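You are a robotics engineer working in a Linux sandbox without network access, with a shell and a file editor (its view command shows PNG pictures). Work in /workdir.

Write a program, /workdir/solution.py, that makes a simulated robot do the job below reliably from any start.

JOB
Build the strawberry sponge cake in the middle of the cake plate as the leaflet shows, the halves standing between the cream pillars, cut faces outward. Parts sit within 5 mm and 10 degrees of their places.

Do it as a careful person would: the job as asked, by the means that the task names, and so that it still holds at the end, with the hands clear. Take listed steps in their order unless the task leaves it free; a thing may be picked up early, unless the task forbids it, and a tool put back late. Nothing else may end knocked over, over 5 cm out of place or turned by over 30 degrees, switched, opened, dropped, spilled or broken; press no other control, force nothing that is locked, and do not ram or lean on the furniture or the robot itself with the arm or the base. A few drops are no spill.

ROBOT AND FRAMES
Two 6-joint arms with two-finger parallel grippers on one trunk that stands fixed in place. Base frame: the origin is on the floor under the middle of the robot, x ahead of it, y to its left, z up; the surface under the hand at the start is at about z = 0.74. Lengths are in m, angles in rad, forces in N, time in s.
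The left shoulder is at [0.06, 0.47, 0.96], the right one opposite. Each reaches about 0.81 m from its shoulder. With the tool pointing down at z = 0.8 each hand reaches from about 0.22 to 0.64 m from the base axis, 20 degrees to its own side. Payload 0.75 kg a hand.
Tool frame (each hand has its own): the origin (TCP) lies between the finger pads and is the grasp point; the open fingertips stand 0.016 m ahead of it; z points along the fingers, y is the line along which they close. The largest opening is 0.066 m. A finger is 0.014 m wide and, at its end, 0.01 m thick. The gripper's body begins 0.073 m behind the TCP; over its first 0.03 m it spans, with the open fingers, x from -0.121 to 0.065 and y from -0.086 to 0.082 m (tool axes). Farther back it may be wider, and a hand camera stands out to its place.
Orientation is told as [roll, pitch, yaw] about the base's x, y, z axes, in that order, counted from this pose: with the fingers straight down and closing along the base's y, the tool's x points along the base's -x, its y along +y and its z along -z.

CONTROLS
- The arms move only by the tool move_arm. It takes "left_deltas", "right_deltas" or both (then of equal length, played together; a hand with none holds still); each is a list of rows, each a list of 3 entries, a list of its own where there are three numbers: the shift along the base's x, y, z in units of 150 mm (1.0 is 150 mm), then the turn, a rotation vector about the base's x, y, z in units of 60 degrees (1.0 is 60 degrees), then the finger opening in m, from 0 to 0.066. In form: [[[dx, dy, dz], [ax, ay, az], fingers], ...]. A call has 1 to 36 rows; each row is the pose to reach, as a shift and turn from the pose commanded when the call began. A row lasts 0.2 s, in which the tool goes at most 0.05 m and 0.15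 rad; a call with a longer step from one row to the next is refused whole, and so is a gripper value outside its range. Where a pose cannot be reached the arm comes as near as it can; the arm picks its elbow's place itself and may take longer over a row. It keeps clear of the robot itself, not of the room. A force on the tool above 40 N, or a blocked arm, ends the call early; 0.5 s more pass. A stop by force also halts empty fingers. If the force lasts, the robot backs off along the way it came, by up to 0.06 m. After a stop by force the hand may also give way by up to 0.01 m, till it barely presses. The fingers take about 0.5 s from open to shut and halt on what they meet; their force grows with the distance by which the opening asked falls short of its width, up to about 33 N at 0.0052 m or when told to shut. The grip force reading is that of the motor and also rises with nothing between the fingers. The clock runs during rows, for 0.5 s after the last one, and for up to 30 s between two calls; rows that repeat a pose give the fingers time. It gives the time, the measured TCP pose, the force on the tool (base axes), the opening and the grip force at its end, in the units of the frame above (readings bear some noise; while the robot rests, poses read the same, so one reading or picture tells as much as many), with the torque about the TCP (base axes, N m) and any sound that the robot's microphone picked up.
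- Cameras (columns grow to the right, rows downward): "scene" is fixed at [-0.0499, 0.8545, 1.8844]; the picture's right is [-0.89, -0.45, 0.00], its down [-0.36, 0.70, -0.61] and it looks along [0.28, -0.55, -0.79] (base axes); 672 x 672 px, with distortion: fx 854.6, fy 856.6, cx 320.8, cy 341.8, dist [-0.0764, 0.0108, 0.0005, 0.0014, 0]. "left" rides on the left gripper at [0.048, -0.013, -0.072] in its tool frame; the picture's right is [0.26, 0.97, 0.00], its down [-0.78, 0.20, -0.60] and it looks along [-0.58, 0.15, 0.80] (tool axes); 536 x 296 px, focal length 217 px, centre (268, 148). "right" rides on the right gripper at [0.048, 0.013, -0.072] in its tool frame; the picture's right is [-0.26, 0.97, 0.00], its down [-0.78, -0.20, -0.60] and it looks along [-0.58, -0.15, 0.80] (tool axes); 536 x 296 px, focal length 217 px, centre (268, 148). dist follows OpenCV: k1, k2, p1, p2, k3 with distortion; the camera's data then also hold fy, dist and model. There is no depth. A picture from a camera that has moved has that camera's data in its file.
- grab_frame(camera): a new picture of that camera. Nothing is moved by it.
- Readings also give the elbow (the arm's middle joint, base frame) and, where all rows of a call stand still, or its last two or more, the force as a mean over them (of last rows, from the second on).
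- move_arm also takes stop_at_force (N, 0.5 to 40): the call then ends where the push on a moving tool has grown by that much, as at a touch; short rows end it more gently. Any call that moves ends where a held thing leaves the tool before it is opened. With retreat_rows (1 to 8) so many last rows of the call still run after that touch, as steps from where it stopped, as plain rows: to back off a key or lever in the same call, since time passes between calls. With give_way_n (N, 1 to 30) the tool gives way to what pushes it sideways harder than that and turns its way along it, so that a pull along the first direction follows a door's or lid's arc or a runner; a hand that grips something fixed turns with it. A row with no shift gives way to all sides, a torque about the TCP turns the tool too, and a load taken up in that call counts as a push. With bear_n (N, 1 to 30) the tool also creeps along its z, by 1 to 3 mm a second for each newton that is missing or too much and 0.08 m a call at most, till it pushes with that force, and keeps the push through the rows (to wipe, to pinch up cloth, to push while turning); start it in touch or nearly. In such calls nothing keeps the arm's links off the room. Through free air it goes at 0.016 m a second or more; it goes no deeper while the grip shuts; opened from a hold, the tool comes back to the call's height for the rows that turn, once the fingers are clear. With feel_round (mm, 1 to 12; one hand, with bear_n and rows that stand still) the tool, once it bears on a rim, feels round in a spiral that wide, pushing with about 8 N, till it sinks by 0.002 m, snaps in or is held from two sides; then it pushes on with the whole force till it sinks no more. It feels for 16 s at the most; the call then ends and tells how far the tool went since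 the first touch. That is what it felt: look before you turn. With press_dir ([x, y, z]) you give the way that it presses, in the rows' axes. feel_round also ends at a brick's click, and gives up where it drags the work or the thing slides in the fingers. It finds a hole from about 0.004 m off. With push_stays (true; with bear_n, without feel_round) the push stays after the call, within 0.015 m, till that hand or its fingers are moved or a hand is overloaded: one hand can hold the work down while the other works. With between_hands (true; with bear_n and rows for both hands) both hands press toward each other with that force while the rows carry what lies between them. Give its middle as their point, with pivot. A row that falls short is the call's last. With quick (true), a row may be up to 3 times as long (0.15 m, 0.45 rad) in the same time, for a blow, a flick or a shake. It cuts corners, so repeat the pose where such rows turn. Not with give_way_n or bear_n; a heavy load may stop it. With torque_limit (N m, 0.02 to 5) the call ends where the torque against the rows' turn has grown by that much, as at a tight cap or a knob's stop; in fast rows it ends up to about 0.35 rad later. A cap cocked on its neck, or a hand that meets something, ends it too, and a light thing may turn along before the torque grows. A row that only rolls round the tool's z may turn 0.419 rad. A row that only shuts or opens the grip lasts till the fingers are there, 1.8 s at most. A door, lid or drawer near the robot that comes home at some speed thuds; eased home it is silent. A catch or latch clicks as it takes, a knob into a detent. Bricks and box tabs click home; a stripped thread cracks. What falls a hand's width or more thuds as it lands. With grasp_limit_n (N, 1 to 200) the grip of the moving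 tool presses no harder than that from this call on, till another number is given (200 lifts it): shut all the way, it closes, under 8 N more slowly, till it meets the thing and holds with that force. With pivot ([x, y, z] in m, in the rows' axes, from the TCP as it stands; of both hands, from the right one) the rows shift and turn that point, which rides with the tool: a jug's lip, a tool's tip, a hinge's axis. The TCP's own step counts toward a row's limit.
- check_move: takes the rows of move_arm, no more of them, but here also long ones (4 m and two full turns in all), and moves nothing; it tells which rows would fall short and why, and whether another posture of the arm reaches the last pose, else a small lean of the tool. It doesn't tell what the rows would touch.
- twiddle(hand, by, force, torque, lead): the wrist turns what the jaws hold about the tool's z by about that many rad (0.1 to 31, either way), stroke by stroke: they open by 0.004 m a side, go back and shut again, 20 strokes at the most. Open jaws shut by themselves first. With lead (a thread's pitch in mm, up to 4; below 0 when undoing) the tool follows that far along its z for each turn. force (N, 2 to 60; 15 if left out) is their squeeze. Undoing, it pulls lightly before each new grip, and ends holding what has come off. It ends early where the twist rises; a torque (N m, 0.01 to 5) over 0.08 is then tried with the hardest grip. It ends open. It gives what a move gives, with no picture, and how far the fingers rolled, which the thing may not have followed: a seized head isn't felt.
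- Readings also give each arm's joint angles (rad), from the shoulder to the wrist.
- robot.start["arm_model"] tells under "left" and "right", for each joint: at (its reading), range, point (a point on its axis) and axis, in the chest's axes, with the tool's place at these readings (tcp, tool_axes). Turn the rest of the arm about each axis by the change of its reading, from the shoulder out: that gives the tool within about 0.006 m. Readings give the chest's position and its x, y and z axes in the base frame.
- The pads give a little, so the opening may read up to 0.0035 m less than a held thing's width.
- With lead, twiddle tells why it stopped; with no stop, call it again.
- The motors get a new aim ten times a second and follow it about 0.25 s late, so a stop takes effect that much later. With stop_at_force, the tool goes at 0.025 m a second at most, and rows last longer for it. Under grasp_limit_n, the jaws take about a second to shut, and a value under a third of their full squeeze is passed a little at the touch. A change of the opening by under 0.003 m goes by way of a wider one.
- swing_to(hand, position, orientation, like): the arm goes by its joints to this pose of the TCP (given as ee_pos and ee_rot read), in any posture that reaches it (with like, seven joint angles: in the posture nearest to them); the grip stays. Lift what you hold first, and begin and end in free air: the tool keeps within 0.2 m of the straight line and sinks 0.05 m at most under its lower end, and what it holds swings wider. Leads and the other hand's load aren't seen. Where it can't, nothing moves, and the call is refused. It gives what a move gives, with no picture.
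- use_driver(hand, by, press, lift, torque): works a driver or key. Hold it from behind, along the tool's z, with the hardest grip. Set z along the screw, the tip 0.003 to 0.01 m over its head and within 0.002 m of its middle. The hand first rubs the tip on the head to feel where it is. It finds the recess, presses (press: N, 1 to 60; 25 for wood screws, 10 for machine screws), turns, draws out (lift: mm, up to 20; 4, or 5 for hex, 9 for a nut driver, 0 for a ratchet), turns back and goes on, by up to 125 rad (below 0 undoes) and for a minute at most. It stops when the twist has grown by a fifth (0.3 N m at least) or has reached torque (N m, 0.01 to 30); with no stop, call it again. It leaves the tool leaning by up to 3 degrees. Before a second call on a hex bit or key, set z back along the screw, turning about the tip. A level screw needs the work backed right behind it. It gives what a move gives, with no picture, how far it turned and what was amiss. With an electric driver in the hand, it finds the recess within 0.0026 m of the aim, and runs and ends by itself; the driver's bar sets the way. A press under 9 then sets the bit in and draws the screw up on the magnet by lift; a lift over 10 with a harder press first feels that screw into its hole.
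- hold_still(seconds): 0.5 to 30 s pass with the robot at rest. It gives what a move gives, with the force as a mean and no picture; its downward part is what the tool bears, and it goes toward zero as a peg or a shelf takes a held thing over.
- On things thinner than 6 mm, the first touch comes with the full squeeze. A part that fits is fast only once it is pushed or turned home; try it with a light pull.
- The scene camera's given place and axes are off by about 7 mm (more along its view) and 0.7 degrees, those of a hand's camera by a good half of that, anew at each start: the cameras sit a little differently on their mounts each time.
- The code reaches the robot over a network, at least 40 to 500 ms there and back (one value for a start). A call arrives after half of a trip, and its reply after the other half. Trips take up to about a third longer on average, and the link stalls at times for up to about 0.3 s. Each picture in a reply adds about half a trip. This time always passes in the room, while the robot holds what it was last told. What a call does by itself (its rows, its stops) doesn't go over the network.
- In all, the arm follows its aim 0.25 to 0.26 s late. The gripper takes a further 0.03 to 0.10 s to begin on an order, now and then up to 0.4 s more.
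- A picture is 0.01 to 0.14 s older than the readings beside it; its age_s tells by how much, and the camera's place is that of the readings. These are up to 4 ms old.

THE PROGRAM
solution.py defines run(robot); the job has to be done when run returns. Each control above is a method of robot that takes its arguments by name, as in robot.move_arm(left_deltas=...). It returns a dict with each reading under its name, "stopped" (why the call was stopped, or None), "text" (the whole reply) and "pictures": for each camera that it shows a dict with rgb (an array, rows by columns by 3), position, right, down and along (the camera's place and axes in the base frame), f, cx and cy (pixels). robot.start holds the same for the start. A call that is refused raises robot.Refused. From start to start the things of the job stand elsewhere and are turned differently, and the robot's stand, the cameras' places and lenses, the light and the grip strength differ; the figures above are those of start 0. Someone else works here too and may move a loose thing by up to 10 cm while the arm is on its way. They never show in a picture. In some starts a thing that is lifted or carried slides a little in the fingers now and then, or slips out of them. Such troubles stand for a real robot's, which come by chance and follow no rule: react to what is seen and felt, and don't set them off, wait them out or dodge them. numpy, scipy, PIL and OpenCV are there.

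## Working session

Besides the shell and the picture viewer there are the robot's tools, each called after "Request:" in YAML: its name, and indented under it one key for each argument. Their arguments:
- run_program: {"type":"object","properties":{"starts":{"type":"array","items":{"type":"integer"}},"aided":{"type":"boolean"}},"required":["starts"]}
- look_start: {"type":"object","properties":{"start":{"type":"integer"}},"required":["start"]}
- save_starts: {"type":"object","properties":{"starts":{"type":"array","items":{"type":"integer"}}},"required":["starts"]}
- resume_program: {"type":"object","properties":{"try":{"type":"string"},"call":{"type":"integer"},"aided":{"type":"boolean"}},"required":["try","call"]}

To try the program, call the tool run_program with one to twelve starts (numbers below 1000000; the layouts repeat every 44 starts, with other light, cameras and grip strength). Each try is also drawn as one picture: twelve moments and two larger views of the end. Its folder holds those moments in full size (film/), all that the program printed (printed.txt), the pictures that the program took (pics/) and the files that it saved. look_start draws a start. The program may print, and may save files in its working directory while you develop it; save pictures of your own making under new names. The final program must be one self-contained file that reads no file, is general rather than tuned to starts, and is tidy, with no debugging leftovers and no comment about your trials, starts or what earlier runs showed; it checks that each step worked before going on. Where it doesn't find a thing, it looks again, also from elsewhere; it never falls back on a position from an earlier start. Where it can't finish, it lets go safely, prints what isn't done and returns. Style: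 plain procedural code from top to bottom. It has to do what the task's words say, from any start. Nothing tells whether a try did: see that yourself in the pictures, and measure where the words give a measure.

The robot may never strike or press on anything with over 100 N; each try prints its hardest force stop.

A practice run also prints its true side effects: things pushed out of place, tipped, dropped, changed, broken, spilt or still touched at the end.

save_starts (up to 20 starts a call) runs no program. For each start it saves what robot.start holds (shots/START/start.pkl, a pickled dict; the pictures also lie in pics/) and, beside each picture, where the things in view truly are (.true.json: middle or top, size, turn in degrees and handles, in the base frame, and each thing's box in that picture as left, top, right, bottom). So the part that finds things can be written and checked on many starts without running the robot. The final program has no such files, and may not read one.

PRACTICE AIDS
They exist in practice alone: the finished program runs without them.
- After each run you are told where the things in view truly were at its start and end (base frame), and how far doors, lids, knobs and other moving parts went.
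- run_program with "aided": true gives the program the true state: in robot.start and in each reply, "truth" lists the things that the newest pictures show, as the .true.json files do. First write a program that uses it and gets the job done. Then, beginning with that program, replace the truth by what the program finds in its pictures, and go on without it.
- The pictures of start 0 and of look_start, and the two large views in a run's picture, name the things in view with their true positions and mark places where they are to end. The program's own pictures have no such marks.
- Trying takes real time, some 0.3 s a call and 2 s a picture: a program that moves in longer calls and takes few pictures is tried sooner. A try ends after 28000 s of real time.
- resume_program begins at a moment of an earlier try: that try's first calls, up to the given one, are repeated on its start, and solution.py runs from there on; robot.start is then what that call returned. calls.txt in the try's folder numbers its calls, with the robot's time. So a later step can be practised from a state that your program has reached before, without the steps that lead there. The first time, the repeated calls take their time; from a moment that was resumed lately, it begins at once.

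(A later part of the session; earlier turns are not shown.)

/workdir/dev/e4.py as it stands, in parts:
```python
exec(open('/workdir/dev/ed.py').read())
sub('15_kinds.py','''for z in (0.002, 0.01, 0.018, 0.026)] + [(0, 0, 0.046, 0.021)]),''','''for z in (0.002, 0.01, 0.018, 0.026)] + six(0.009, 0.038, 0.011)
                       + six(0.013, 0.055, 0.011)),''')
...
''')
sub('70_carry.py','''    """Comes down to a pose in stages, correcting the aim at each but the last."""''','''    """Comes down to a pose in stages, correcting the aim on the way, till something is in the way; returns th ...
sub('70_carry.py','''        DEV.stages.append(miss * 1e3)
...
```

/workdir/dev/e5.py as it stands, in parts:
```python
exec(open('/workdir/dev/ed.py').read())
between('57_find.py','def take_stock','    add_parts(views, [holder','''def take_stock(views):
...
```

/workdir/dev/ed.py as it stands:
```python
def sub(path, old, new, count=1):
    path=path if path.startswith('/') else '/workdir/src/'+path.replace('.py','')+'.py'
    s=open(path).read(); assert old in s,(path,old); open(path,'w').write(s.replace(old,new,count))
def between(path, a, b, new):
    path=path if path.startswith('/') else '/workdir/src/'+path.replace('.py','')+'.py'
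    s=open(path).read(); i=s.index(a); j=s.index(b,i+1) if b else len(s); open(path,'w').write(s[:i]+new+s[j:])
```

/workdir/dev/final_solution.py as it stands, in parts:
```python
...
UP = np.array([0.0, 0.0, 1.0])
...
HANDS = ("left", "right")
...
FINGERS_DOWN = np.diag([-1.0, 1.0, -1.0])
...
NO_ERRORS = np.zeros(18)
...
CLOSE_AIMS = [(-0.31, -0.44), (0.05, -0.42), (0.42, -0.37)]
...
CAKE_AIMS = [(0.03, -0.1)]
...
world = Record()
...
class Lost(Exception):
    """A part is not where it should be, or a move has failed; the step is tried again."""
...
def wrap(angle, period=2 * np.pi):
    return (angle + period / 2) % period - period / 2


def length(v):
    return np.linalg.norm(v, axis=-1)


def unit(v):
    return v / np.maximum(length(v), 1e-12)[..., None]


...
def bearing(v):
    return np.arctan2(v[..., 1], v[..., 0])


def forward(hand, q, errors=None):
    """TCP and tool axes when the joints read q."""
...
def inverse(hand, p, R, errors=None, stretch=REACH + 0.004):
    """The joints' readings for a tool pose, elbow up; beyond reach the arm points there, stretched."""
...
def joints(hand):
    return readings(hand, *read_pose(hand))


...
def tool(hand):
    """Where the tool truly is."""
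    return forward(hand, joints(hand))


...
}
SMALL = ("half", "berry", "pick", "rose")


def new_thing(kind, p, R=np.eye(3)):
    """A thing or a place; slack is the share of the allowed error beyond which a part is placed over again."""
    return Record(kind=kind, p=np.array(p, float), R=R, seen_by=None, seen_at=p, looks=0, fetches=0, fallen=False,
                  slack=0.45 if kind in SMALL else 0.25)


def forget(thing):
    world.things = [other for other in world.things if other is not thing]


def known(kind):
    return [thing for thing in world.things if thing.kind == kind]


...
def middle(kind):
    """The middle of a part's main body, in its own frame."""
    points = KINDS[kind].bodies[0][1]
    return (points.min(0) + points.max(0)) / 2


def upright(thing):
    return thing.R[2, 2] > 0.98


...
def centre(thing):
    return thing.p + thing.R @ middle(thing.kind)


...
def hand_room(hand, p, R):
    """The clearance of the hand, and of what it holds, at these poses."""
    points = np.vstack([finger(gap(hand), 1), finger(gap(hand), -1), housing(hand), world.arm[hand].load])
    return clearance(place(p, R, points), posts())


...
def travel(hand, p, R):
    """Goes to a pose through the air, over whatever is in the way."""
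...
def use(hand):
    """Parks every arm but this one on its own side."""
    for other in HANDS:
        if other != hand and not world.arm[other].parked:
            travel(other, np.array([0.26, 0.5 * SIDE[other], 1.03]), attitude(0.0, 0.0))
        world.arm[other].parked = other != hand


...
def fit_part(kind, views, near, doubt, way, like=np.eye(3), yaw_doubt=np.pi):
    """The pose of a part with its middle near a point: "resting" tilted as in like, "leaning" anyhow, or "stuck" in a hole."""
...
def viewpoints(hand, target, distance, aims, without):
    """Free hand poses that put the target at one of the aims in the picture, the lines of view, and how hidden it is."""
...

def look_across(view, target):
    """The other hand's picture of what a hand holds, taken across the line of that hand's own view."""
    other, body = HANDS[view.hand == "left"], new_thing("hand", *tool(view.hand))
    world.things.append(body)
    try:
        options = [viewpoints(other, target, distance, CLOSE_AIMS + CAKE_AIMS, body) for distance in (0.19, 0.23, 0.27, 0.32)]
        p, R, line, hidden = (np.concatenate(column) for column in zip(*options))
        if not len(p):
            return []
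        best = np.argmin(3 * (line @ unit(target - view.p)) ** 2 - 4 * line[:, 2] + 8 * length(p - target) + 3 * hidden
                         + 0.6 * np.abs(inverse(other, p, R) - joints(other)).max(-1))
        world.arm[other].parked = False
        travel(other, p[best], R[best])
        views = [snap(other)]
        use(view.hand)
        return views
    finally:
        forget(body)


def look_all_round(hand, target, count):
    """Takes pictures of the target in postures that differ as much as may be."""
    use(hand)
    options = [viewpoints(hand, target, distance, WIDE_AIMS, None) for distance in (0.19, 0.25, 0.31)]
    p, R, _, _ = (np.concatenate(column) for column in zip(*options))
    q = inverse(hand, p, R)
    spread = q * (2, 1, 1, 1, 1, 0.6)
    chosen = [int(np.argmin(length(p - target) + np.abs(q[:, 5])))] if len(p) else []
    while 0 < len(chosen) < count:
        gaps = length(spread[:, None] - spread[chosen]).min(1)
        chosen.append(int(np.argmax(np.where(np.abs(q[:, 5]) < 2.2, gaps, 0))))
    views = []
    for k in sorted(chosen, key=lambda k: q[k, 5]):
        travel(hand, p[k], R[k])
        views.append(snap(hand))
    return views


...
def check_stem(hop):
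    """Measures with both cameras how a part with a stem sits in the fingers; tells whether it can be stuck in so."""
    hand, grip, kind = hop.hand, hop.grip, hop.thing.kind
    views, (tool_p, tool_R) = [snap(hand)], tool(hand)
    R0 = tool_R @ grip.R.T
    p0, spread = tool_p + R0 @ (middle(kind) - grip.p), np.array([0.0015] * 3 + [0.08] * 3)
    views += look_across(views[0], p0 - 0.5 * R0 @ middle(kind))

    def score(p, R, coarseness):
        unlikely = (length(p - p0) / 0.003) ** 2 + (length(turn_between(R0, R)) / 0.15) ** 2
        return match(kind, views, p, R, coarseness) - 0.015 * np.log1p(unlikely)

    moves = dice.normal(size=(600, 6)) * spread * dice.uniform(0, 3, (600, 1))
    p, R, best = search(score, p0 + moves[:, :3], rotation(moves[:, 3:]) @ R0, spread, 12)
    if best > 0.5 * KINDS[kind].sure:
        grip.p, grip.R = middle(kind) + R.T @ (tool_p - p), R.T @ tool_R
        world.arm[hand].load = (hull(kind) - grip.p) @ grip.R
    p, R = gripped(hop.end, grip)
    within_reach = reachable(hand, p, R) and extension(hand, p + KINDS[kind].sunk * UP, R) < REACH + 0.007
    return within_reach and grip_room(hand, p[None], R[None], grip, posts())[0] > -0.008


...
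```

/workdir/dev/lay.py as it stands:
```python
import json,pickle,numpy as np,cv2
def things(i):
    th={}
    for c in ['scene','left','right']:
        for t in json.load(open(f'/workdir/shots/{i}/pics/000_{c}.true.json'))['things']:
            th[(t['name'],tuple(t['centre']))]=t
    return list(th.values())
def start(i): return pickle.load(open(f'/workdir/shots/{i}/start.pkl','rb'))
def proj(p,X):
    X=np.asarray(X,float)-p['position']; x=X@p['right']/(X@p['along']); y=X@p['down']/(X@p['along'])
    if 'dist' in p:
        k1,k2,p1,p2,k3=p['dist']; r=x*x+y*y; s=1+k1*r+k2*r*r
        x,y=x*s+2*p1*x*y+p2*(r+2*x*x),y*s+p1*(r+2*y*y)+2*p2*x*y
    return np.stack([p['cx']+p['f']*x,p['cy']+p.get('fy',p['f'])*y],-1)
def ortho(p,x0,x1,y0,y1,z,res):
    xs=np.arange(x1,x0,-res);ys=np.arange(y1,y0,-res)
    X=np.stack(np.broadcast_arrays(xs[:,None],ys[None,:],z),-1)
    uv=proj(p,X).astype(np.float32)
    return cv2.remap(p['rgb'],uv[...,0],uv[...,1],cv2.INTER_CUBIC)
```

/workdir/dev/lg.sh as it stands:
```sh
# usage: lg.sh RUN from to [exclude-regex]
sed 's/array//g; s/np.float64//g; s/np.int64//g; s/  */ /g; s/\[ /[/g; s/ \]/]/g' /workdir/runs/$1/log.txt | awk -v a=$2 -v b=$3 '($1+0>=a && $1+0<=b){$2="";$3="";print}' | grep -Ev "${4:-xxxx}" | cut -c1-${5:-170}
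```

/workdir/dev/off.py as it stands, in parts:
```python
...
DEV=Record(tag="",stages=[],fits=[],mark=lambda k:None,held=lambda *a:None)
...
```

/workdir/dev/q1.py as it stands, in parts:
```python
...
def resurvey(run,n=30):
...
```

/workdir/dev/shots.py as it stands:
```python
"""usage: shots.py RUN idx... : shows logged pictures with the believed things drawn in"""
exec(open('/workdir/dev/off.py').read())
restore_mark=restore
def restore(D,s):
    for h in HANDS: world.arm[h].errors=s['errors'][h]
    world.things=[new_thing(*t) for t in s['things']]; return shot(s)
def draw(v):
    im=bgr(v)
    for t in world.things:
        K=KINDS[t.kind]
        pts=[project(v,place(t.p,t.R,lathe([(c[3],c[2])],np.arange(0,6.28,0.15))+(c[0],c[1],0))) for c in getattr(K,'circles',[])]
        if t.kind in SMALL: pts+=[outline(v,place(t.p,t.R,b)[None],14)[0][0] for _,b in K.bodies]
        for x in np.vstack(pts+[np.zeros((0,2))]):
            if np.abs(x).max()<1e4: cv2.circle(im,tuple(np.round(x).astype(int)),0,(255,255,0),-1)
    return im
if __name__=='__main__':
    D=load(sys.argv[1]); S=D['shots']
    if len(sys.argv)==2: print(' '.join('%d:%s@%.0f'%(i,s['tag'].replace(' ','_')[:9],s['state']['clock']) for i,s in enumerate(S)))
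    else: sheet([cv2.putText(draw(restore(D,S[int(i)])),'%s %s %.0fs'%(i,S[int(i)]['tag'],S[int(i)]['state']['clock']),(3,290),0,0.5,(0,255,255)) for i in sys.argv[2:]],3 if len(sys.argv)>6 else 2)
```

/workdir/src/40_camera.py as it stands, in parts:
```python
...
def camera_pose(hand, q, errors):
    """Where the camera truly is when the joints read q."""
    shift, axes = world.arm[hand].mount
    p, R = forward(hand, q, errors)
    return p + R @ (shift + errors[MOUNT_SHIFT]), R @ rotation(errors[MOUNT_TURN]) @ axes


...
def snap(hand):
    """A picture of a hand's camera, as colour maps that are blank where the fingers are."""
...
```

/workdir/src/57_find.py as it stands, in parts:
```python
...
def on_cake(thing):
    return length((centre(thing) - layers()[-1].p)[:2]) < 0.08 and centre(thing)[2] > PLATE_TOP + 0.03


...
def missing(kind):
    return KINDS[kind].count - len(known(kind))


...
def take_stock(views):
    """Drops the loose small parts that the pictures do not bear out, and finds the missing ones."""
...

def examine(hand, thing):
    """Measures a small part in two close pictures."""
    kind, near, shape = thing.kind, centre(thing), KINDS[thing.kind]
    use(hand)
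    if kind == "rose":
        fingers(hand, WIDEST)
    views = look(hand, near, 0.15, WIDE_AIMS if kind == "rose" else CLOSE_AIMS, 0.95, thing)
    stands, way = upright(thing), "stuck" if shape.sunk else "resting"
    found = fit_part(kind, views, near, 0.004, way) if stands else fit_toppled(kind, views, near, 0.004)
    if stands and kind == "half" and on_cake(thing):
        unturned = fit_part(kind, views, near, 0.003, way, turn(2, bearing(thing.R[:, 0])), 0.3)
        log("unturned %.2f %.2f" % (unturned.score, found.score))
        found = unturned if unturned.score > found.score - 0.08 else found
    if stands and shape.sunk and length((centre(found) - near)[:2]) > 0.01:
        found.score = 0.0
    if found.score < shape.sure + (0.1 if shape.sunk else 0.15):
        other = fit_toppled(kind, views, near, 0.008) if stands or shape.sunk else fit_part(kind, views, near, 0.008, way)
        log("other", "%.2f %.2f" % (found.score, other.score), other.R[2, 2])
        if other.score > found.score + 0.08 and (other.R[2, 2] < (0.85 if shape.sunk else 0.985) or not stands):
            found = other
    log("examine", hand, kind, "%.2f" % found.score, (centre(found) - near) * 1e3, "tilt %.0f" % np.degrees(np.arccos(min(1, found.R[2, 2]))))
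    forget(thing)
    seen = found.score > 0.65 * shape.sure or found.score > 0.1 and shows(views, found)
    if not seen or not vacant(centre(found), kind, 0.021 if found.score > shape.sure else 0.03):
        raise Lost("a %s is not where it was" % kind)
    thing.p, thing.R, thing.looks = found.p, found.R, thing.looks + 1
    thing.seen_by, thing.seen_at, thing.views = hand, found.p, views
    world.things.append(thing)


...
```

```bash
cd /workdir; cat dev/n7.py; cat > dev/q7.py <<'EOF'
"""first stock replay"""
exec(open('/workdir/dev/q1.py').read().split("if __name__")[0])
def log(*a): pass
for run in sys.argv[1:]:
    D,V=resurvey(run); DEV.fits=[]
    take_stock(V); print(run,[missing(k) for k in SMALL],world.front)
    np.set_printoptions(precision=0)
    for f in DEV.fits: print(f[0],f[1],'%.2f'%f[2],f[3]*1e3,f[4],f[5])
EOF
python3 dev/q7.py 025_start208
```

```text
"""slight-lean statistics: after each put of a berry/half on the cake"""
exec(open('/workdir/dev/shots.py').read().split("if __name__")[0])
kind=sys.argv[1]; name={'berry':'hulled strawberry','half':'strawberry half'}[kind]
for run in sys.argv[2:]:
    D=restore_mark(run); S=D['shots']; out=[]
    for i in range(1,len(S)-2):
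        if S[i]['tag']=='after '+kind and S[i-1]['tag']==kind and S[i+1]['tag']=='after '+kind:
            V=[restore(D,S[i]),restore(D,S[i+1])]
            t=world.things[-1]
            if t.kind!=kind or not on_cake(t): continue
            pl=[x for s in S[:i+2] for x in s['truth'] or [] if x['name']=='cake plate'][-1]
            sh=np.r_[np.array(pl['centre'][:2])-the('plate').p[:2],0]
            tr=min([x for s in S[i:i+2] for x in s['truth'] if x['name']==name],key=lambda x:length(x['centre']-centre(t)-sh),default=None)
            if tr is None or length(tr['centre']-centre(t)-sh)>0.02: continue
            f=fit_part(kind,V,centre(t),0.004,'resting')
            l=fit_part(kind,V,centre(f),0.002,'leaning',f.R,0.1)
            out.append('%s%.2f%+.2f@%.0f'%('' if tr['tilt']<4 else '[T%d]'%tr['tilt'],f.score,l.score-f.score,np.degrees(np.arccos(min(1,l.R[2,2])))))
    print(run,' '.join(out),flush=True)
025_start208 [0, 0, 0, 0] 0.3070210625301618
pick stuck 0.59 [488. 226. 821.] 1 True
pick stuck 0.00 [ 477. -147.  810.] 0 True
berry resting 0.75 [ 460. -288.  760.] 6 True
berry resting 0.74 [ 391. -224.  760.] 5 True
berry resting 0.73 [ 458. -222.  760.] 4 True
berry resting 0.73 [ 395. -356.  760.] 3 True
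berry resting 0.73 [ 461. -354.  760.] 2 True
berry resting 0.72 [ 393. -291.  760.] 1 True
half resting 0.72 [463. 373. 760.] 6 True
half resting 0.67 [487. 436. 760.] 5 True
half resting 0.65 [ 388. -222.  760.] 4 False
half resting 0.65 [310. 506. 756.] 4 True
half resting 0.64 [ 462. -360.  760.] 3 False
half resting 0.62 [ 460. -282.  760.] 3 False
half resting 0.62 [440. 512. 756.] 3 True
half resting 0.61 [327. 274. 756.] 2 True
half resting 0.60 [372. 512. 756.] 1 True
half resting 0.58 [ 395. -351.  760.] 0 False
half resting 0.58 [ 394. -285.  760.] 0 False
half resting 0.58 [ 457. -217.  760.] 0 False
berry resting 0.53 [468. 376. 760.] 0 False
berry resting 0.50 [315. 510. 756.] 0 False
berry resting 0.45 [443. 507. 756.] 0 False
berry resting 0.42 [484. 430. 760.] 0 False
half resting 0.39 [ 314. -368.  756.] 0 True
berry resting 0.39 [321. 271. 756.] 0 False
berry resting 0.38 [ 313. -371.  756.] 0 True
berry resting 0.37 [366. 508. 756.] 0 False
half resting 0.34 [ 321. -364.  756.] 0 True
half resting 0.29 [ 333. -367.  756.] 0 True
berry resting 0.27 [ 321. -362.  756.] 0 True
berry resting 0.23 [ 335. -367.  756.] 0 True
rose leaning 0.40 [ 320. -367.  761.] 1 True
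rose leaning 0.29 [ 320. -365.  763.] 0 False
rose leaning 0.29 [ 318. -371.  757.] 0 False
```

```bash
cd /workdir; cat > dev/q8.py <<'EOF'
"""half vs berry in close pictures before the grip"""
exec(open('/workdir/dev/shots.py').read().split("if __name__")[0])
for run in sys.argv[1:]:
    D=restore_mark(run); S=D['shots']; out=[]
    for i in range(1,len(S)-3):
        kind=S[i]['tag']
        if kind in('half','berry') and S[i+1]['tag']==kind and S[i+2]['tag']==kind and (S[i+3]['tag']=='after '+kind or run.endswith('208')) and len(out)<16:
            V=[restore(D,S[i]),restore(D,S[i+1])]; restore(D,S[i+2])
            t=world.things[-1]
            if t.kind!=kind or on_cake(t) or not upright(t) or length(V[0].p-centre(t))>0.25: continue
            twin={'half':'berry','berry':'half'}[kind]
            f=fit_part(kind,V,centre(t),0.004,'resting'); g=fit_part(twin,V,centre(t),0.004,'resting')
            out.append('%s%.2f%+.2f'%(kind[0],f.score,g.score-f.score))
    print(run,' '.join(out),flush=True)
EOF
python3 dev/q8.py 025_start208 025_start189 025_start139 025_start176 025_start190 025_start199 025_start204 024_start153
```

```text
025_start208 h0.57-0.22 h0.64-0.27 h0.54-0.24 h0.59-0.21 h0.66-0.29 h0.31+0.01 h0.37-0.01 h0.48-0.02 h0.43+0.08 h0.34+0.06 h0.42-0.04 h0.37-0.01 h0.32+0.03 h0.51-0.02 h0.39-0.03 h0.28+0.07
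025_start189 h0.63-0.25 h0.63-0.27 h0.63-0.29 h0.66-0.24 h0.57-0.20 h0.56-0.21 b0.68-0.20 b0.63-0.20 b0.66-0.18 b0.71-0.24 b0.70-0.20 b0.71-0.24
025_start139 h0.48-0.19 h0.58-0.19 h0.63-0.27 h0.65-0.23 h0.63-0.24 h0.46-0.16 b0.67-0.17 b0.69-0.19 b0.70-0.23 b0.66-0.17 b0.65-0.18 b0.52-0.08
025_start176 h0.68-0.27 h0.62-0.26 h0.64-0.25 h0.64-0.32 h0.60-0.22 b0.65-0.20 b0.65-0.18 b0.68-0.21 b0.68-0.22 b0.72-0.23 b0.65-0.19
025_start190 h0.70-0.29 h0.61-0.24 h0.59-0.24 h0.60-0.22 h0.60-0.19 h0.62-0.18 b0.71-0.20 b0.73-0.21 b0.64-0.17 b0.69-0.20 b0.67-0.17 b0.70-0.19
025_start199 h0.63-0.26 h0.53-0.23 h0.54-0.24 h0.59-0.22 h0.52-0.22 h0.58-0.26 h0.52-0.16 h0.59-0.22 h0.57-0.20 h0.57-0.21 h0.54-0.15 b0.64-0.17 b0.67-0.16 b0.67-0.16 b0.69-0.22 b0.66-0.19
025_start204 h0.65-0.25 h0.66-0.26 h0.65-0.25 h0.69-0.25 h0.53-0.22 h0.53-0.17 b0.73-0.18 b0.63-0.16 b0.67-0.22 b0.71-0.19 b0.68-0.22 b0.67-0.11 b0.71-0.17 b0.52-0.11 b0.65-0.18
024_start153 h0.60-0.22 h0.64-0.23 h0.54-0.23 h0.54-0.23 h0.65-0.28 h0.68-0.24 b0.67-0.15 b0.69-0.18 b0.72-0.21 b0.67-0.19 b0.68-0.19 b0.69-0.18
```

```bash
cd /workdir; python3 - <<'EOF'
exec(open('dev/ed.py').read())
sub('57_find','''    log("examine", hand, kind,''','''    if kind in TWINS and found.score < 0.55 and not on_cake(thing):
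        tell_apart(thing, found, fit_part(TWINS[kind], views, near, 0.004, "resting"))
    log("examine", hand, kind,''')
sub('57_find','''def examine(hand, thing):''','''def tell_apart(thing, found, twin):
    """Corrects the records if what was taken for a half is clearly a whole berry, or the other way round."""
    if twin.score > max(0.5, found.score + 0.08):
        for other in [thing] + [other for other in known(twin.kind) if not on_cake(other)]:
            forget(other)
        world.things += [twin] * (missing(twin.kind) > 0)
        raise Lost("a %s is a %s" % (thing.kind, twin.kind))


def examine(hand, thing):''')
sub('15_kinds','SMALL = ("half", "berry", "pick", "rose")\n','SMALL = ("half", "berry", "pick", "rose")\nTWINS = {"half": "berry", "berry": "half"}\n')
EOF
for r in runs/024_* runs/025_*; do awk '/MARK rose/{f=1} f&&/ stem /{print FILENAME, $0}' $r/log.txt | sed 's/runs.//; s/.log.txt//; s/  */ /g; s/\[ /[/g' | cut -d' ' -f1,2,5-; done; cat dev/n10.py; cat /tmp/q_new.txt | awk '{print $1,$8,$9,$10,$11,$12,$13,$14,$15}' | grep -E "FAIL|15[39]"
```

```text
024_start133 1253.6 stem 0.49 was 0.26 2 head [-0.9 -0.6 2.7] turn [-2.4 2.6 1.4] tip [-1.5 0.8 -1.2]
024_start134 1481.0 stem 0.38 was 0.24 2 head [1.5 -0.4 -0.3] turn [3.8 -1. 4.6] tip [0. -0.8 -0.7]
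024_start136 1585.0 stem 0.46 was 0.30 2 head [-0.1 1. 1.7] turn [0.8 1.3 -0.3] tip [-0.3 0.5 -0.9]
024_start138 1494.3 stem 0.27 was 0.16 2 head [0.9 0.2 -1.1] turn [0.4 0.7 3. ] tip [1. 1. 1.4]
024_start144 1644.3 stem 0.34 was 0.23 2 head [-2.2 1. 0.6] turn [2.7 1.5 1. ] tip [-0.3 1.1 -2. ]
024_start147 1604.8 stem 0.31 was 0.18 2 head [1.5 -1.3 -2.2] turn [4.9 -1.3 -2.8] tip [-0. 2.6 2.2]
024_start147 1626.8 stem 0.36 was 0.06 2 head [1.2 0.2 -0.4] turn [2. -8.8 -3. ] tip [-3.2 6.6 1.9]
024_start149 1334.7 stem 0.38 was 0.20 2 head [-1.8 0.4 -3. ] turn [-1.6 0. -4. ] tip [-0. -0.1 3.5]
024_start153 1385.2 stem 0.46 was 0.25 2 head [0. -0.5 0.8] turn [-1.4 4.3 0.3] tip [-2.9 -1.1 -0.4]
024_start159 1095.2 stem 0.40 was 0.17 2 head [-0.6 0.8 1. ] turn [-0.7 6.5 -1.4] tip [-1.4 -3.9 -0. ]
024_start163 1270.4 stem 0.47 was 0.29 2 head [-1.8 -0.1 -0.6] turn [-1.8 1. -1.7] tip [0.1 0. 1.7]
025_start139 1125.6 stem 0.42 was 0.34 2 head [-0.5 0.2 1.6] turn [-0.6 0.8 -1.5] tip [0.5 0.7 -0.8]
025_start141 1269.7 stem 0.39 was 0.24 2 head [-0.3 0.3 -0.8] turn [-4.4 -0.1 -1.3] tip [-1.1 1.2 0.7]
025_start147 1419.1 stem 0.30 was 0.16 2 head [-1.1 -0.2 2. ] turn [0.1 -3. -2.6] tip [-2. 0.5 -1.7]
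025_start176 1093.7 stem 0.36 was 0.30 2 head [-0.4 -0.1 -0.4] turn [0.6 3.8 -1.2] tip [-1. -2.4 0.1]
025_start184 1092.5 stem 0.34 was 0.30 2 head [-0.5 -0.9 1.7] turn [2.1 2.9 6. ] tip [-0.6 1. -0.9]
025_start189 1116.4 stem 0.36 was 0.24 2 head [-1.1 0.8 0.6] turn [-2.3 5.1 2.4] tip [-0.9 4. -1.1]
025_start189 1134.3 stem 0.14 was 0.07 2 head [-3.7 -0.5 -3.1] turn [-11.7 -9. 4.7] tip [4.8 -11.2 -0.6]
025_start189 1318.2 stem 0.37 was 0.12 2 head [-2.8 0.1 -1.9] turn [-4.5 9.1 -4. ] tip [-3.8 -5.3 3.9]
025_start190 1216.1 stem 0.37 was 0.07 2 head [0.8 1.5 0.6] turn [2.7 3.8 1.7] tip [0.1 4.2 0.5]
025_start199 1801.6 stem 0.34 was 0.30 2 head [0.2 -0.7 0.6] turn [-1.2 -1. 2.7] tip [-0.7 1.5 -0.5]
025_start201 1617.8 stem 0.36 was 0.13 2 head [1.8 -1.1 -0. ] turn [-4.6 -1.1 1.5] tip [-1.3 0.9 -1.6]
025_start204 1570.2 stem 0.36 was 0.31 2 head [-0.2 0.2 0.1] turn [-0.5 0.4 -1.1] tip [1.2 -0.2 -0.2]
exec(open('/workdir/dev/shots.py').read().split("if __name__")[0])
ims=[]; kind=sys.argv[1]
for run in sys.argv[2:]:
    D=load(run); S=D['shots']
    for i,s in enumerate(S):
        if 'held' in s and s['tag'].startswith(kind):
            p0,R0,p,R=s['held']
            for j in (i-1,i):
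                v=restore(D,S[j])
                for (pp,RR,name) in ((p0,R0,'pred'),(p,R,'fit')):
                    t=new_thing(kind,pp-RR@middle(kind),RR)
                    ims.append(crop(v,t,0.055,300,text=run[-3:]+name+str(j)))
            print(run,i,[(t['centre'],t['tilt']) for t in S[i]['truth'] or [] if kind in t['name'] or 'nested' in t['name']])
sheet(ims,4)
024_start153 L [643 92 257] R [679 214 14]
024_start159 L [733 50 206] R [546 250 38]
025_start176 L [675 120 159] R [708 688 80]
```

```bash
cd /workdir; python3 - <<'EOF'
exec(open('dev/ed.py').read())
between('55_look','def look_across(','def look_all_round','''def look_across(hand, target):
    """The other hand's pictures of what a hand holds: one along the line of the jaws, one across that, as near as may be."""
    other, body, views = HANDS[hand == "left"], new_thing("hand", *tool(hand)), []
    world.things.append(body)
    try:
        options = [viewpoints(other, target, distance, CLOSE_AIMS + CAKE_AIMS, body) for distance in (0.19, 0.23, 0.27, 0.32)]
        p, R, line, hidden = (np.concatenate(column) for column in zip(*options))
        level, wanted = unit(line * (1, 1, 0)), body.R[:, 1]
        for _ in range(2 if len(p) else 0):
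            best = np.argmin(8 * length(p - target) - 5 * line[:, 2] + 3 * hidden - 2 * (level @ wanted) ** 2
                             + 0.3 * np.abs(inverse(other, p, R) - joints(other)).max(-1))
            world.arm[other].parked = False
            travel(other, p[best], R[best])
            views.append(snap(other))
            wanted = np.cross(UP, level[best])
        use(hand)
        return views
    finally:
        forget(body)


''')
sub('70_carry','look_across(views[0], p0','look_across(hand, p0')
EOF
cat dev/mock.py | head -50; cat dev/simrose.py | head -30
```

```text
"""Kinematic mock: runs solution.py with perfect arms and blank pictures."""
import sys,pickle,os; sys.path.insert(0,'/workdir/dev')
import lay
os.makedirs('/tmp/mock',exist_ok=True)
exec(compile(open('/workdir/solution.py').read(),'solution.py','exec')); os.chdir('/tmp/mock')
class Mock:
    class Refused(Exception): pass
    def __init__(s,i):
        s.start=lay.start(i); s.start['truth']=s.truth=lay.things(i); s.r=dict(s.start); s.rows=0
    def move_arm(s,**k):
        s.r=dict(s.r)
        for h in HANDS:
            rows=k.get(h+'_deltas')
            if not rows: continue
            assert len(rows)<=36
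            a=np.zeros((2,3))
            for r in rows:
                b=np.array(r[:2])*[[0.15],[SIXTH]]; assert length(b[0]-a[0])<=0.05 and length(turn_between(rotation(a[1]),rotation(b[1])))<=0.15,(a,b); a=b
            s.r[h+'_ee_pos']=s.r[h+'_ee_pos']+a[0]
            s.r[h+'_ee_rot']=(Rotation.from_rotvec(a[1])*Rotation.from_euler('xyz',s.r[h+'_ee_rot'])).as_euler('xyz')
            s.r[h+'_gripper_width']=rows[-1][2]; s.r['clock']+=0.2*len(rows)+0.7
        s.r['stopped']=None
        return s.r
    def grab_frame(s,camera):
        p,R=read_pose(camera); m=world.arm[camera].mount; A=R@m[1]
        return dict(truth=s.truth,pictures={camera:dict(s.start['pictures'][camera],position=p+R@m[0],right=A[:,0],down=A[:,1],along=A[:,2])})
for i in sys.argv[1:]:
    DEV.shots=[]; run(Mock(int(i)))
print(open('log.txt').read()[:6000])
exec(open('/workdir/dev/simjob.py').read().split("if __name__")[0])
def finish(i):
    from_truth(i); c=the('plate').p
    for k,z in (('pillared sponge',0.01),('nested sponge',0.074)): the(k).p=c+z*UP; the(k).R=np.eye(3)
    world.things=[t for t in world.things if t.kind not in SMALL]
    for k in ('berry','pick'): world.things+=places(k)
def lay_rose(xy,tilt,yaw):
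    R=turn(2,np.radians(yaw))@turn(1,np.radians(tilt)); pts=hull('rose')-middle('rose'); p=np.r_[xy,0.0]; p[2]=floor_under(p)
    world.things.append(new_thing('rose',p-R@middle('rose')-(pts@R[2]).min()*UP,R))
if __name__=='__main__':
  dice=np.random.default_rng(int(sys.argv[1]))
  for n in range(int(sys.argv[2])):
    i=dice.integers(34); finish(i)
    while True:
        xy=np.array([dice.uniform(world.front+0.02,world.back-0.035),dice.uniform(-0.62,0.62)]); d=min(length(xy-SHOULDER[h][:2]) for h in HANDS)
        if d<0.74 and (length(posts()[:,:2]-xy)-posts()[:,2]).min()>0.04 and min(abs(over_rim(t,np.r_[xy,0])) for t in world.trays)>0.025 and (d>0.6 or n%3==0): break
    tilt,yaw=dice.choice([64,64,87,151,180]),dice.uniform(-180,180); lay_rose(xy,tilt,yaw); OUT.clear(); t0=time.time()
    try: build('rose')
    except Unfinished as e: OUT.append('FAIL')
    print(i,xy,'d %.2f back %.2f'%(d,world.back-xy[0]),tilt,'%.0f'%yaw,*OUT,'%.0fs'%(time.time()-t0),flush=True)
```

```bash
cd /workdir; cat > dev/q9.py <<'EOF'
"""look_across on logged holds"""
exec(open('/workdir/dev/shots.py').read().split("if __name__")[0])
np.set_printoptions(precision=0)
def setpose(h,q):
    p,R=forward(h,q,NO_ERRORS); world.reply=dict(world.reply); world.reply[h+'_ee_pos']=p; world.reply[h+'_ee_rot']=Rotation.from_matrix(R@FINGERS_DOWN.T).as_euler('xyz')
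INFO=[]
def drive(h,path):
    p,R=forward(h,path); INFO.append((hand_room(h,p,R).min()*1e3,len(path),p[:,2].max()*1e3)); setpose(h,path[-1]); return True
def trim(*a): return np.zeros(3)
real_snap=snap
for run in sys.argv[1:]:
    D=restore_mark(run); S=D['shots']
    for i,s in enumerate(S):
        if 'held' in s:
            snap=real_snap; v=restore(D,S[i-1]); h=v.hand; p0,R0,p,R=s['held']; kind=s['tag'].split()[0]; o=HANDS[h=='left']
            world.arm[h].parked=False; world.arm[o].parked=True
            snap=lambda hh:Record(p=camera_pose(hh,joints(hh),world.arm[hh].errors)[0])
            INFO.clear(); tg=p0-0.5*R0@middle(kind); y=tool(h)[1][:,1]
            V=look_across(h,tg)
            print(run[-3:],kind,h,*['az %.0f el %.0f d %.0f |'%(np.degrees(wrap(bearing(tg-w.p)-bearing(y),np.pi)),np.degrees(np.arcsin(unit(w.p-tg)[2])),length(w.p-tg)*1e3) for w in V],*[np.array(x) for x in INFO])
EOF
python3 dev/q9.py $(ls runs | grep -E "^025") | sed 's/  */ /g'; grep -cE "FAIL" /tmp/q_new.txt; grep -E "15[39]|189" /tmp/q_new.txt
```

```text
139 pick left az 9 el 28 d 269 | az 69 el 28 d 269 | [ 45. 13. 1049.] [ 9. 16. 1111.] [ 47. 16. 1078.]
139 rose right az 2 el 28 d 230 | az -78 el 28 d 230 | [ 30. 16. 1044.] [ 22. 22. 1108.] [ 59. 15. 1045.]
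141 pick left az -7 el 27 d 273 | az 33 el 27 d 233 | [ 29. 17. 1050.] [ 26. 14. 1110.] [ 41. 19. 1074.]
141 rose right az 5 el 30 d 222 | az -36 el 30 d 182 | [ 28. 12. 1032.] [ 25. 7. 1026.] [ 39. 14. 1044.]
147 pick left az 8 el 27 d 234 | az 8 el 27 d 234 | [ 42. 19. 1067.] [ 42. 2. 1029.] [ 58. 19. 1062.]
147 rose left az 18 el 27 d 194 | az 38 el 27 d 194 | [ 28. 20. 1074.] [ 27. 4. 1012.] [ 44. 20. 1070.]
176 pick left az -6 el 28 d 266 | az 34 el 28 d 226 | [ 32. 13. 1049.] [ 32. 14. 1110.] [ 44. 15. 1048.]
176 rose left az 9 el 28 d 226 | az 89 el 28 d 186 | [ 37. 18. 1062.] [ 25. 19. 1052.] [ 42. 15. 1032.]
184 pick left az 17 el 27 d 236 | az 77 el 27 d 276 | [ 41. 14. 1031.] [ 32. 18. 1110.] [ 75. 13. 1055.]
184 rose right az 11 el 28 d 265 | az 11 el 28 d 265 | [ 40. 16. 1068.] [ 40. 2. 1047.] [ 52. 16. 1064.]
189 pick left az -6 el 29 d 271 | az 34 el 29 d 231 | [ 30. 15. 1050.] [ 25. 14. 1112.] [ 40. 16. 1053.]
189 rose right az -9 el 27 d 185 | az -89 el 27 d 185 | [ 25. 16. 1045.] [ 24. 20. 1071.] [ 47. 14. 1030.]
189 rose right az -12 el 27 d 185 | az 88 el 27 d 185 | [ 24. 16. 1044.] [ 24. 20. 1070.] [ 47. 14. 1030.]
189 rose right az -24 el 27 d 225 | az -84 el 27 d 265 | [ 46. 13. 1029.] [ 5. 17. 1107.] [ 67. 16. 1079.]
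190 pick left az 4 el 28 d 230 | az 44 el 28 d 230 | [ 26. 16. 1044.] [ 29. 7. 1031.] [ 60. 16. 1052.]
190 rose right az -19 el 27 d 194 | az -59 el 27 d 194 | [ 27. 17. 1043.] [ 28. 7. 1011.] [ 46. 17. 1051.]
199 pick right az -14 el 28 d 228 | az -74 el 28 d 188 | [ 58. 20. 1077.] [ 31. 16. 1072.] [ 49. 19. 1063.]
199 rose right az -4 el 28 d 228 | az -44 el 28 d 228 | [ 26. 19. 1054.] [ 26. 11. 1046.] [ 41. 18. 1057.]
201 pick left az 8 el 28 d 229 | az 28 el 28 d 229 | [ 43. 18. 1058.] [ 47. 4. 1028.] [ 66. 18. 1074.]
201 rose right az -2 el 28 d 190 | az -42 el 28 d 190 | [ 28. 16. 1042.] [ 28. 7. 1009.] [ 47. 17. 1057.]
204 pick left az 10 el 28 d 236 | az 30 el 28 d 236 | [ 38. 19. 1064.] [ 41. 4. 1030.] [ 57. 19. 1076.]
204 rose right az -3 el 28 d 195 | az -43 el 28 d 195 | [ 27. 16. 1040.] [ 28. 7. 1013.] [ 47. 16. 1052.]
0
024_start153 [[7, 2, 5], [9, 2, 0]] L [643 92 257] R [679 214 14] shift [8.2 9. ] rel 4.4 mz [-7.7 3.8] 9s 0.91/0.69 0.87/0.68
024_start159 [[7, 0, 5], [7, 5, 1]] L [733 50 206] R [546 250 38] shift [0.3 2.2] rel 1.8 mz [7.4 4.6] 11s 1.00/1.00 0.96/0.95
025_start176 [[7, 1, 2], [8, 6, 2]] L [675 120 159] R [708 688 80] shift [4. 0.2] rel 2.1 mz [4.3 3.3] 10s 0.90/0.82 0.93/0.82
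025_start189 [[7, 0, 7], [7, 7, 1]] L [712 4 272] R [558 669 61] shift [-3.6 -2.2] rel 1.4 mz [5.4 -2.3] 8s 0.98/0.96 0.94/0.80
```

```bash
cd /workdir; python3 - <<'EOF'
exec(open('dev/ed.py').read())
sub('55_look','for _ in range(2 if len(p) else 0):','for weight in (2, 5) if len(p) else ():')
sub('55_look','3 * hidden - 2 * (level @ wanted)','3 * hidden - weight * (level @ wanted)')
EOF
python3 dev/q9.py $(ls runs | grep -E "^025") | sed 's/  */ /g' | cut -d'|' -f2-; ps aux | grep q5 | head -3; wc -l /tmp/qa.txt /tmp/qb.txt; sh dev/lg.sh 025_start205 110 2000 'counts|band' 200 | head -40
```

```text
 az 69 el 28 d 269 | [ 45. 13. 1049.] [ 9. 16. 1111.] [ 47. 16. 1078.]
 az -78 el 28 d 230 | [ 30. 16. 1044.] [ 22. 22. 1108.] [ 59. 15. 1045.]
 az 33 el 27 d 233 | [ 29. 17. 1050.] [ 26. 14. 1110.] [ 41. 19. 1074.]
 az -36 el 30 d 182 | [ 28. 12. 1032.] [ 25. 7. 1026.] [ 39. 14. 1044.]
 az -32 el 27 d 324 | [ 42. 19. 1067.] [ 29. 14. 1109.] [ 59. 19. 1083.]
 az 58 el 27 d 274 | [ 28. 20. 1074.] [ 33. 7. 1050.] [ 117. 18. 1083.]
 az 34 el 28 d 226 | [ 32. 13. 1049.] [ 32. 14. 1110.] [ 44. 15. 1048.]
 az 89 el 28 d 186 | [ 37. 18. 1062.] [ 25. 19. 1052.] [ 42. 15. 1032.]
 az 77 el 27 d 276 | [ 41. 14. 1031.] [ 32. 18. 1110.] [ 75. 13. 1055.]
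 az 35 el 30 d 314 | [ 40. 16. 1068.] [ 30. 5. 1059.] [ 47. 14. 1060.]
 az 34 el 29 d 231 | [ 30. 15. 1050.] [ 25. 14. 1112.] [ 40. 16. 1053.]
 az -89 el 27 d 185 | [ 25. 16. 1045.] [ 24. 20. 1071.] [ 47. 14. 1030.]
 az 88 el 27 d 185 | [ 24. 16. 1044.] [ 24. 20. 1070.] [ 47. 14. 1030.]
 az -84 el 27 d 265 | [ 46. 13. 1029.] [ 5. 17. 1107.] [ 67. 16. 1079.]
 az 44 el 28 d 230 | [ 26. 16. 1044.] [ 29. 7. 1031.] [ 60. 16. 1052.]
 az -59 el 27 d 194 | [ 27. 17. 1043.] [ 28. 7. 1011.] [ 46. 17. 1051.]
 az -74 el 28 d 188 | [ 58. 20. 1077.] [ 31. 16. 1072.] [ 49. 19. 1063.]
 az -44 el 28 d 228 | [ 26. 19. 1054.] [ 26. 11. 1046.] [ 41. 18. 1057.]
 az -31 el 28 d 319 | [ 43. 18. 1058.] [ 29. 14. 1108.] [ 59. 18. 1078.]
 az -42 el 28 d 190 | [ 28. 16. 1042.] [ 28. 7. 1009.] [ 47. 17. 1057.]
 az -30 el 28 d 326 | [ 38. 19. 1064.] [ 27. 14. 1110.] [ 48. 19. 1084.]
 az -43 el 28 d 195 | [ 27. 16. 1040.] [ 28. 7. 1013.] [ 47. 16. 1052.]
agent     7801  0.0  0.1   5392  4232 ?        S    03:28   0:00 sh dev/q5.sh /tmp/q_new.txt
  10 /tmp/qa.txt
  10 /tmp/qb.txt
  20 total
115.1   calibrate [0.5 -0.1 0.8] [6, 11]
115.1   survey [[0 0 0 30 0 0 0 28 0 0 49 24 28 0 19 73 104 121 89 81 79 0 30 83 84 98 100 105 7 20]
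115.1   stock [0, 0, 0, 0] 0.3472664032440561 0.7432664032440561 [('pla', ([514., -124., 740.])), ('nes', ([628., -402., 774.])), ('pil', ([633., 210., 774.])), ('ros', ([664., -119., 739.]))]
115.1   plan rose right 12.6 [664.4 -119.1 738.7] [407.4 22. 738.7] None
144.9   toppled 0.61 0.61
144.9   examine right rose 0.61 [-0.4 -0.1 -1.5] tilt 64
144.9   plan rose right 12.6 [662.1 -119.9 741.] [405.4 21.7 741.] None
150.6   confirm 0.25 [-0. -0.1 0.] 0.0
155.6   grasp right rose miss [1.2 -0.7 0.7] tilt 52 h 40 [-2.2 1.3 -1.7] [0.5 -0.4 -0.2]
169.3   put miss [-1.5 -1.7 -3.5] gap 39.6 39.6 tilt 52 [-0.1 0.3 -3.2] [0.8 -0.6 -1.2] [0.7 -0.3 0.8]
182.3   toppled 0.43 0.45
182.3   examine right rose 0.43 [-1.2 1.5 0.] tilt 64
182.3   OFFSET 31.26
182.3   MARK pillared sponge call 97
182.3   plan pillared sponge left 11.0 [633. 210.4 774.] [503.1 -104.8 750.] None
206.6   sight left [('pla', ([95.2, 7.]), (0.0))]
214.0   sight left [('pil', ([-0.3, -0.1]), (-0.5))]
214.0   DEAD END the pillared sponge cannot be gripped and brought to its place
218.6   MARK pillared sponge call 116
226.6   sight left [('pil', ([0.3, -0.2]), (0.0))]
226.6   DEAD END the pillared sponge cannot be gripped and brought to its place
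231.4   MARK pillared sponge call 122
239.4   sight left [('pil', ([-0.2, 0.1]), (0.0))]
239.4   DEAD END the pillared sponge cannot be gripped and brought to its place
244.3   END [('nested sponge', ([628.1, -402.5, 774.]), -1), ('pillared sponge', ([632.8, 210.1, 774.]), 0), ('plate', ([609.3, -116.8, 740.]), 0)]
```

```bash
cd /workdir; cat dev/simjob.py dev/lay.py; python3 - <<'EOF'
import sys; sys.path.insert(0,'dev')
import lay, numpy as np
for i in range(34):
    try: T={t['name']:np.round(t['centre'][:2],3) for t in lay.things(i)}
    except Exception as e: continue
    print(i,T['cake plate'],T['pillared sponge'],T['nested sponge'],end=' | ')
EOF
```

```text
"""Runs the job logic on true layouts with perfect execution."""
exec(open('/workdir/dev/simplan.py').read().split("def goals_for")[0])
OUT=[]
def log(*a): pass
def measure(hand,t): t.seen_by=hand
def sight(hand,stack):
    for t in stack: t.seen_by=hand
def search_table(kind): pass
def recover(s): raise s
def carry(hop):
    rough=hop.grip is not None
    if not rough: choose_spins(hop)
    t=hop.thing
    for h in HANDS: world.arm[h].parked=h!=hop.hand
    riders=[o for o in known('half') if t.kind=='pillared sponge' and on_cake(o)]; before=new_thing(t.kind,t.p,t.R)
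    t.p,t.R=hop.end.p,hop.end.R; take_along(riders,before,t)
    direct=min(offset(t,g) for g in places(t.kind))<0.1
    OUT.append({'pillared sponge':'S','nested sponge':'N'}.get(t.kind,t.kind[0])+hop.hand[0].upper()+('t' if hop.turns else '%.0f'%hop.cost if direct else '>')+'!'*rough)
if __name__=='__main__':
  for i in map(int,sys.argv[1:]):
    from_truth(i); c=the('plate').p; t0=time.time(); OUT.clear(); n={k:len(known(k)) for k in KINDS}
    for kinds in (["pillared sponge", "half", "pillared sponge"],["nested sponge"],["berry","pick"]):
        for kind in kinds:
            try:
                while kind in SMALL and kind!='pick' and missing(kind):
                    p,R=resting_places(new_thing(kind,[0,0,0])); k=dice.choice(np.flatnonzero((p[:,1]*(1 if kind=='half' else -1)>0.25)&(p[:,0]<0.55))); world.things.append(new_thing(kind,p[k],R[k]))
                if known(kind): build(kind)
            except Unfinished as e: OUT.append('FAIL-'+kind)
            except IndexError: OUT.append('?')
    print(i,*['%.2f'%length((c-SHOULDER[h])[:2]) for h in HANDS],*OUT,'%.0fs'%(time.time()-t0),flush=True)
import json,pickle,numpy as np,cv2
def things(i):
    th={}
    for c in ['scene','left','right']:
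        for t in json.load(open(f'/workdir/shots/{i}/pics/000_{c}.true.json'))['things']:
            th[(t['name'],tuple(t['centre']))]=t
    return list(th.values())
def start(i): return pickle.load(open(f'/workdir/shots/{i}/start.pkl','rb'))
def proj(p,X):
    X=np.asarray(X,float)-p['position']; x=X@p['right']/(X@p['along']); y=X@p['down']/(X@p['along'])
    if 'dist' in p:
        k1,k2,p1,p2,k3=p['dist']; r=x*x+y*y; s=1+k1*r+k2*r*r
        x,y=x*s+2*p1*x*y+p2*(r+2*x*x),y*s+p1*(r+2*y*y)+2*p2*x*y
    return np.stack([p['cx']+p['f']*x,p['cy']+p.get('fy',p['f'])*y],-1)
def ortho(p,x0,x1,y0,y1,z,res):
    xs=np.arange(x1,x0,-res);ys=np.arange(y1,y0,-res)
    X=np.stack(np.broadcast_arrays(xs[:,None],ys[None,:],z),-1)
    uv=proj(p,X).astype(np.float32)
    return cv2.remap(p['rgb'],uv[...,0],uv[...,1],cv2.INTER_CUBIC)
0 [0.454 0.   ] [0.585 0.365] [ 0.566 -0.278] | 1 [ 0.49  -0.031] [0.585 0.265] [ 0.58  -0.383] | 2 [0.487 0.009] [0.585 0.315] [ 0.573 -0.268] | 3 [0.399 0.007] [0.535 0.315] [ 0.535 -0.295] | 4 [0.517 0.064] [0.635 0.365] [ 0.629 -0.233] | 5 [0.367 0.014] [0.485 0.315] [ 0.465 -0.261] | 6 [ 0.489 -0.058] [0.618 0.251] [ 0.622 -0.346] | 7 [ 0.451 -0.014] [0.573 0.306] [ 0.585 -0.295] | 8 [ 0.483 -0.058] [0.585 0.215] [ 0.568 -0.369] | 9 [0.498 0.092] [0.585 0.365] [ 0.572 -0.236] | 10 [0.457 0.016] [0.585 0.315] [ 0.563 -0.322] | 11 [0.42 0.01] [0.535 0.315] [ 0.535 -0.295] | 12 [0.551 0.045] [0.585 0.365] [ 0.585 -0.245] | 13 [0.462 0.049] [0.585 0.315] [ 0.585 -0.295] | 14 [ 0.566 -0.002] [0.685 0.315] [ 0.682 -0.287] | 15 [0.626 0.067] [0.671 0.364] [ 0.675 -0.254] | 16 [ 0.426 -0.096] [0.566 0.211] [ 0.573 -0.389] | 17 [ 0.51  -0.104] [0.623 0.199] [ 0.628 -0.4  ] | 18 [ 0.456 -0.035] [0.469 0.27 ] [ 0.485 -0.345] | 19 [ 0.5   -0.057] [0.635 0.265] [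 0.623 -0.367] | 20 [0.497 0.104] [0.585 0.415] [ 0.571 -0.244] | 21 [ 0.536 -0.024] [0.635 0.265] [ 0.623 -0.337] | 22 [0.428 0.011] [0.535 0.315] [ 0.52  -0.342] | 23 [ 0.547 -0.083] [0.585 0.265] [ 0.569 -0.355] | 24 [ 0.563 -0.029] [0.635 0.265] [ 0.625 -0.349] | 25 [0.613 0.052] [0.685 0.365] [ 0.685 -0.245] | 26 [ 0.588 -0.021] [0.619 0.27 ] [ 0.619 -0.316] | 27 [0.473 0.024] [0.535 0.365] [ 0.53  -0.267] | 28 [0.605 0.079] [0.685 0.415] [ 0.674 -0.238] | 29 [ 0.518 -0.119] [0.635 0.215] [ 0.633 -0.398] | 30 [ 0.545 -0.072] [0.685 0.265] [ 0.673 -0.36 ] | 31 [0.509 0.035] [0.585 0.365] [ 0.571 -0.282] | 32 [0.535 0.04 ] [0.585 0.315] [ 0.58  -0.266] | 33 [ 0.495 -0.033] [0.585 0.265] [ 0.585 -0.345] | 
```

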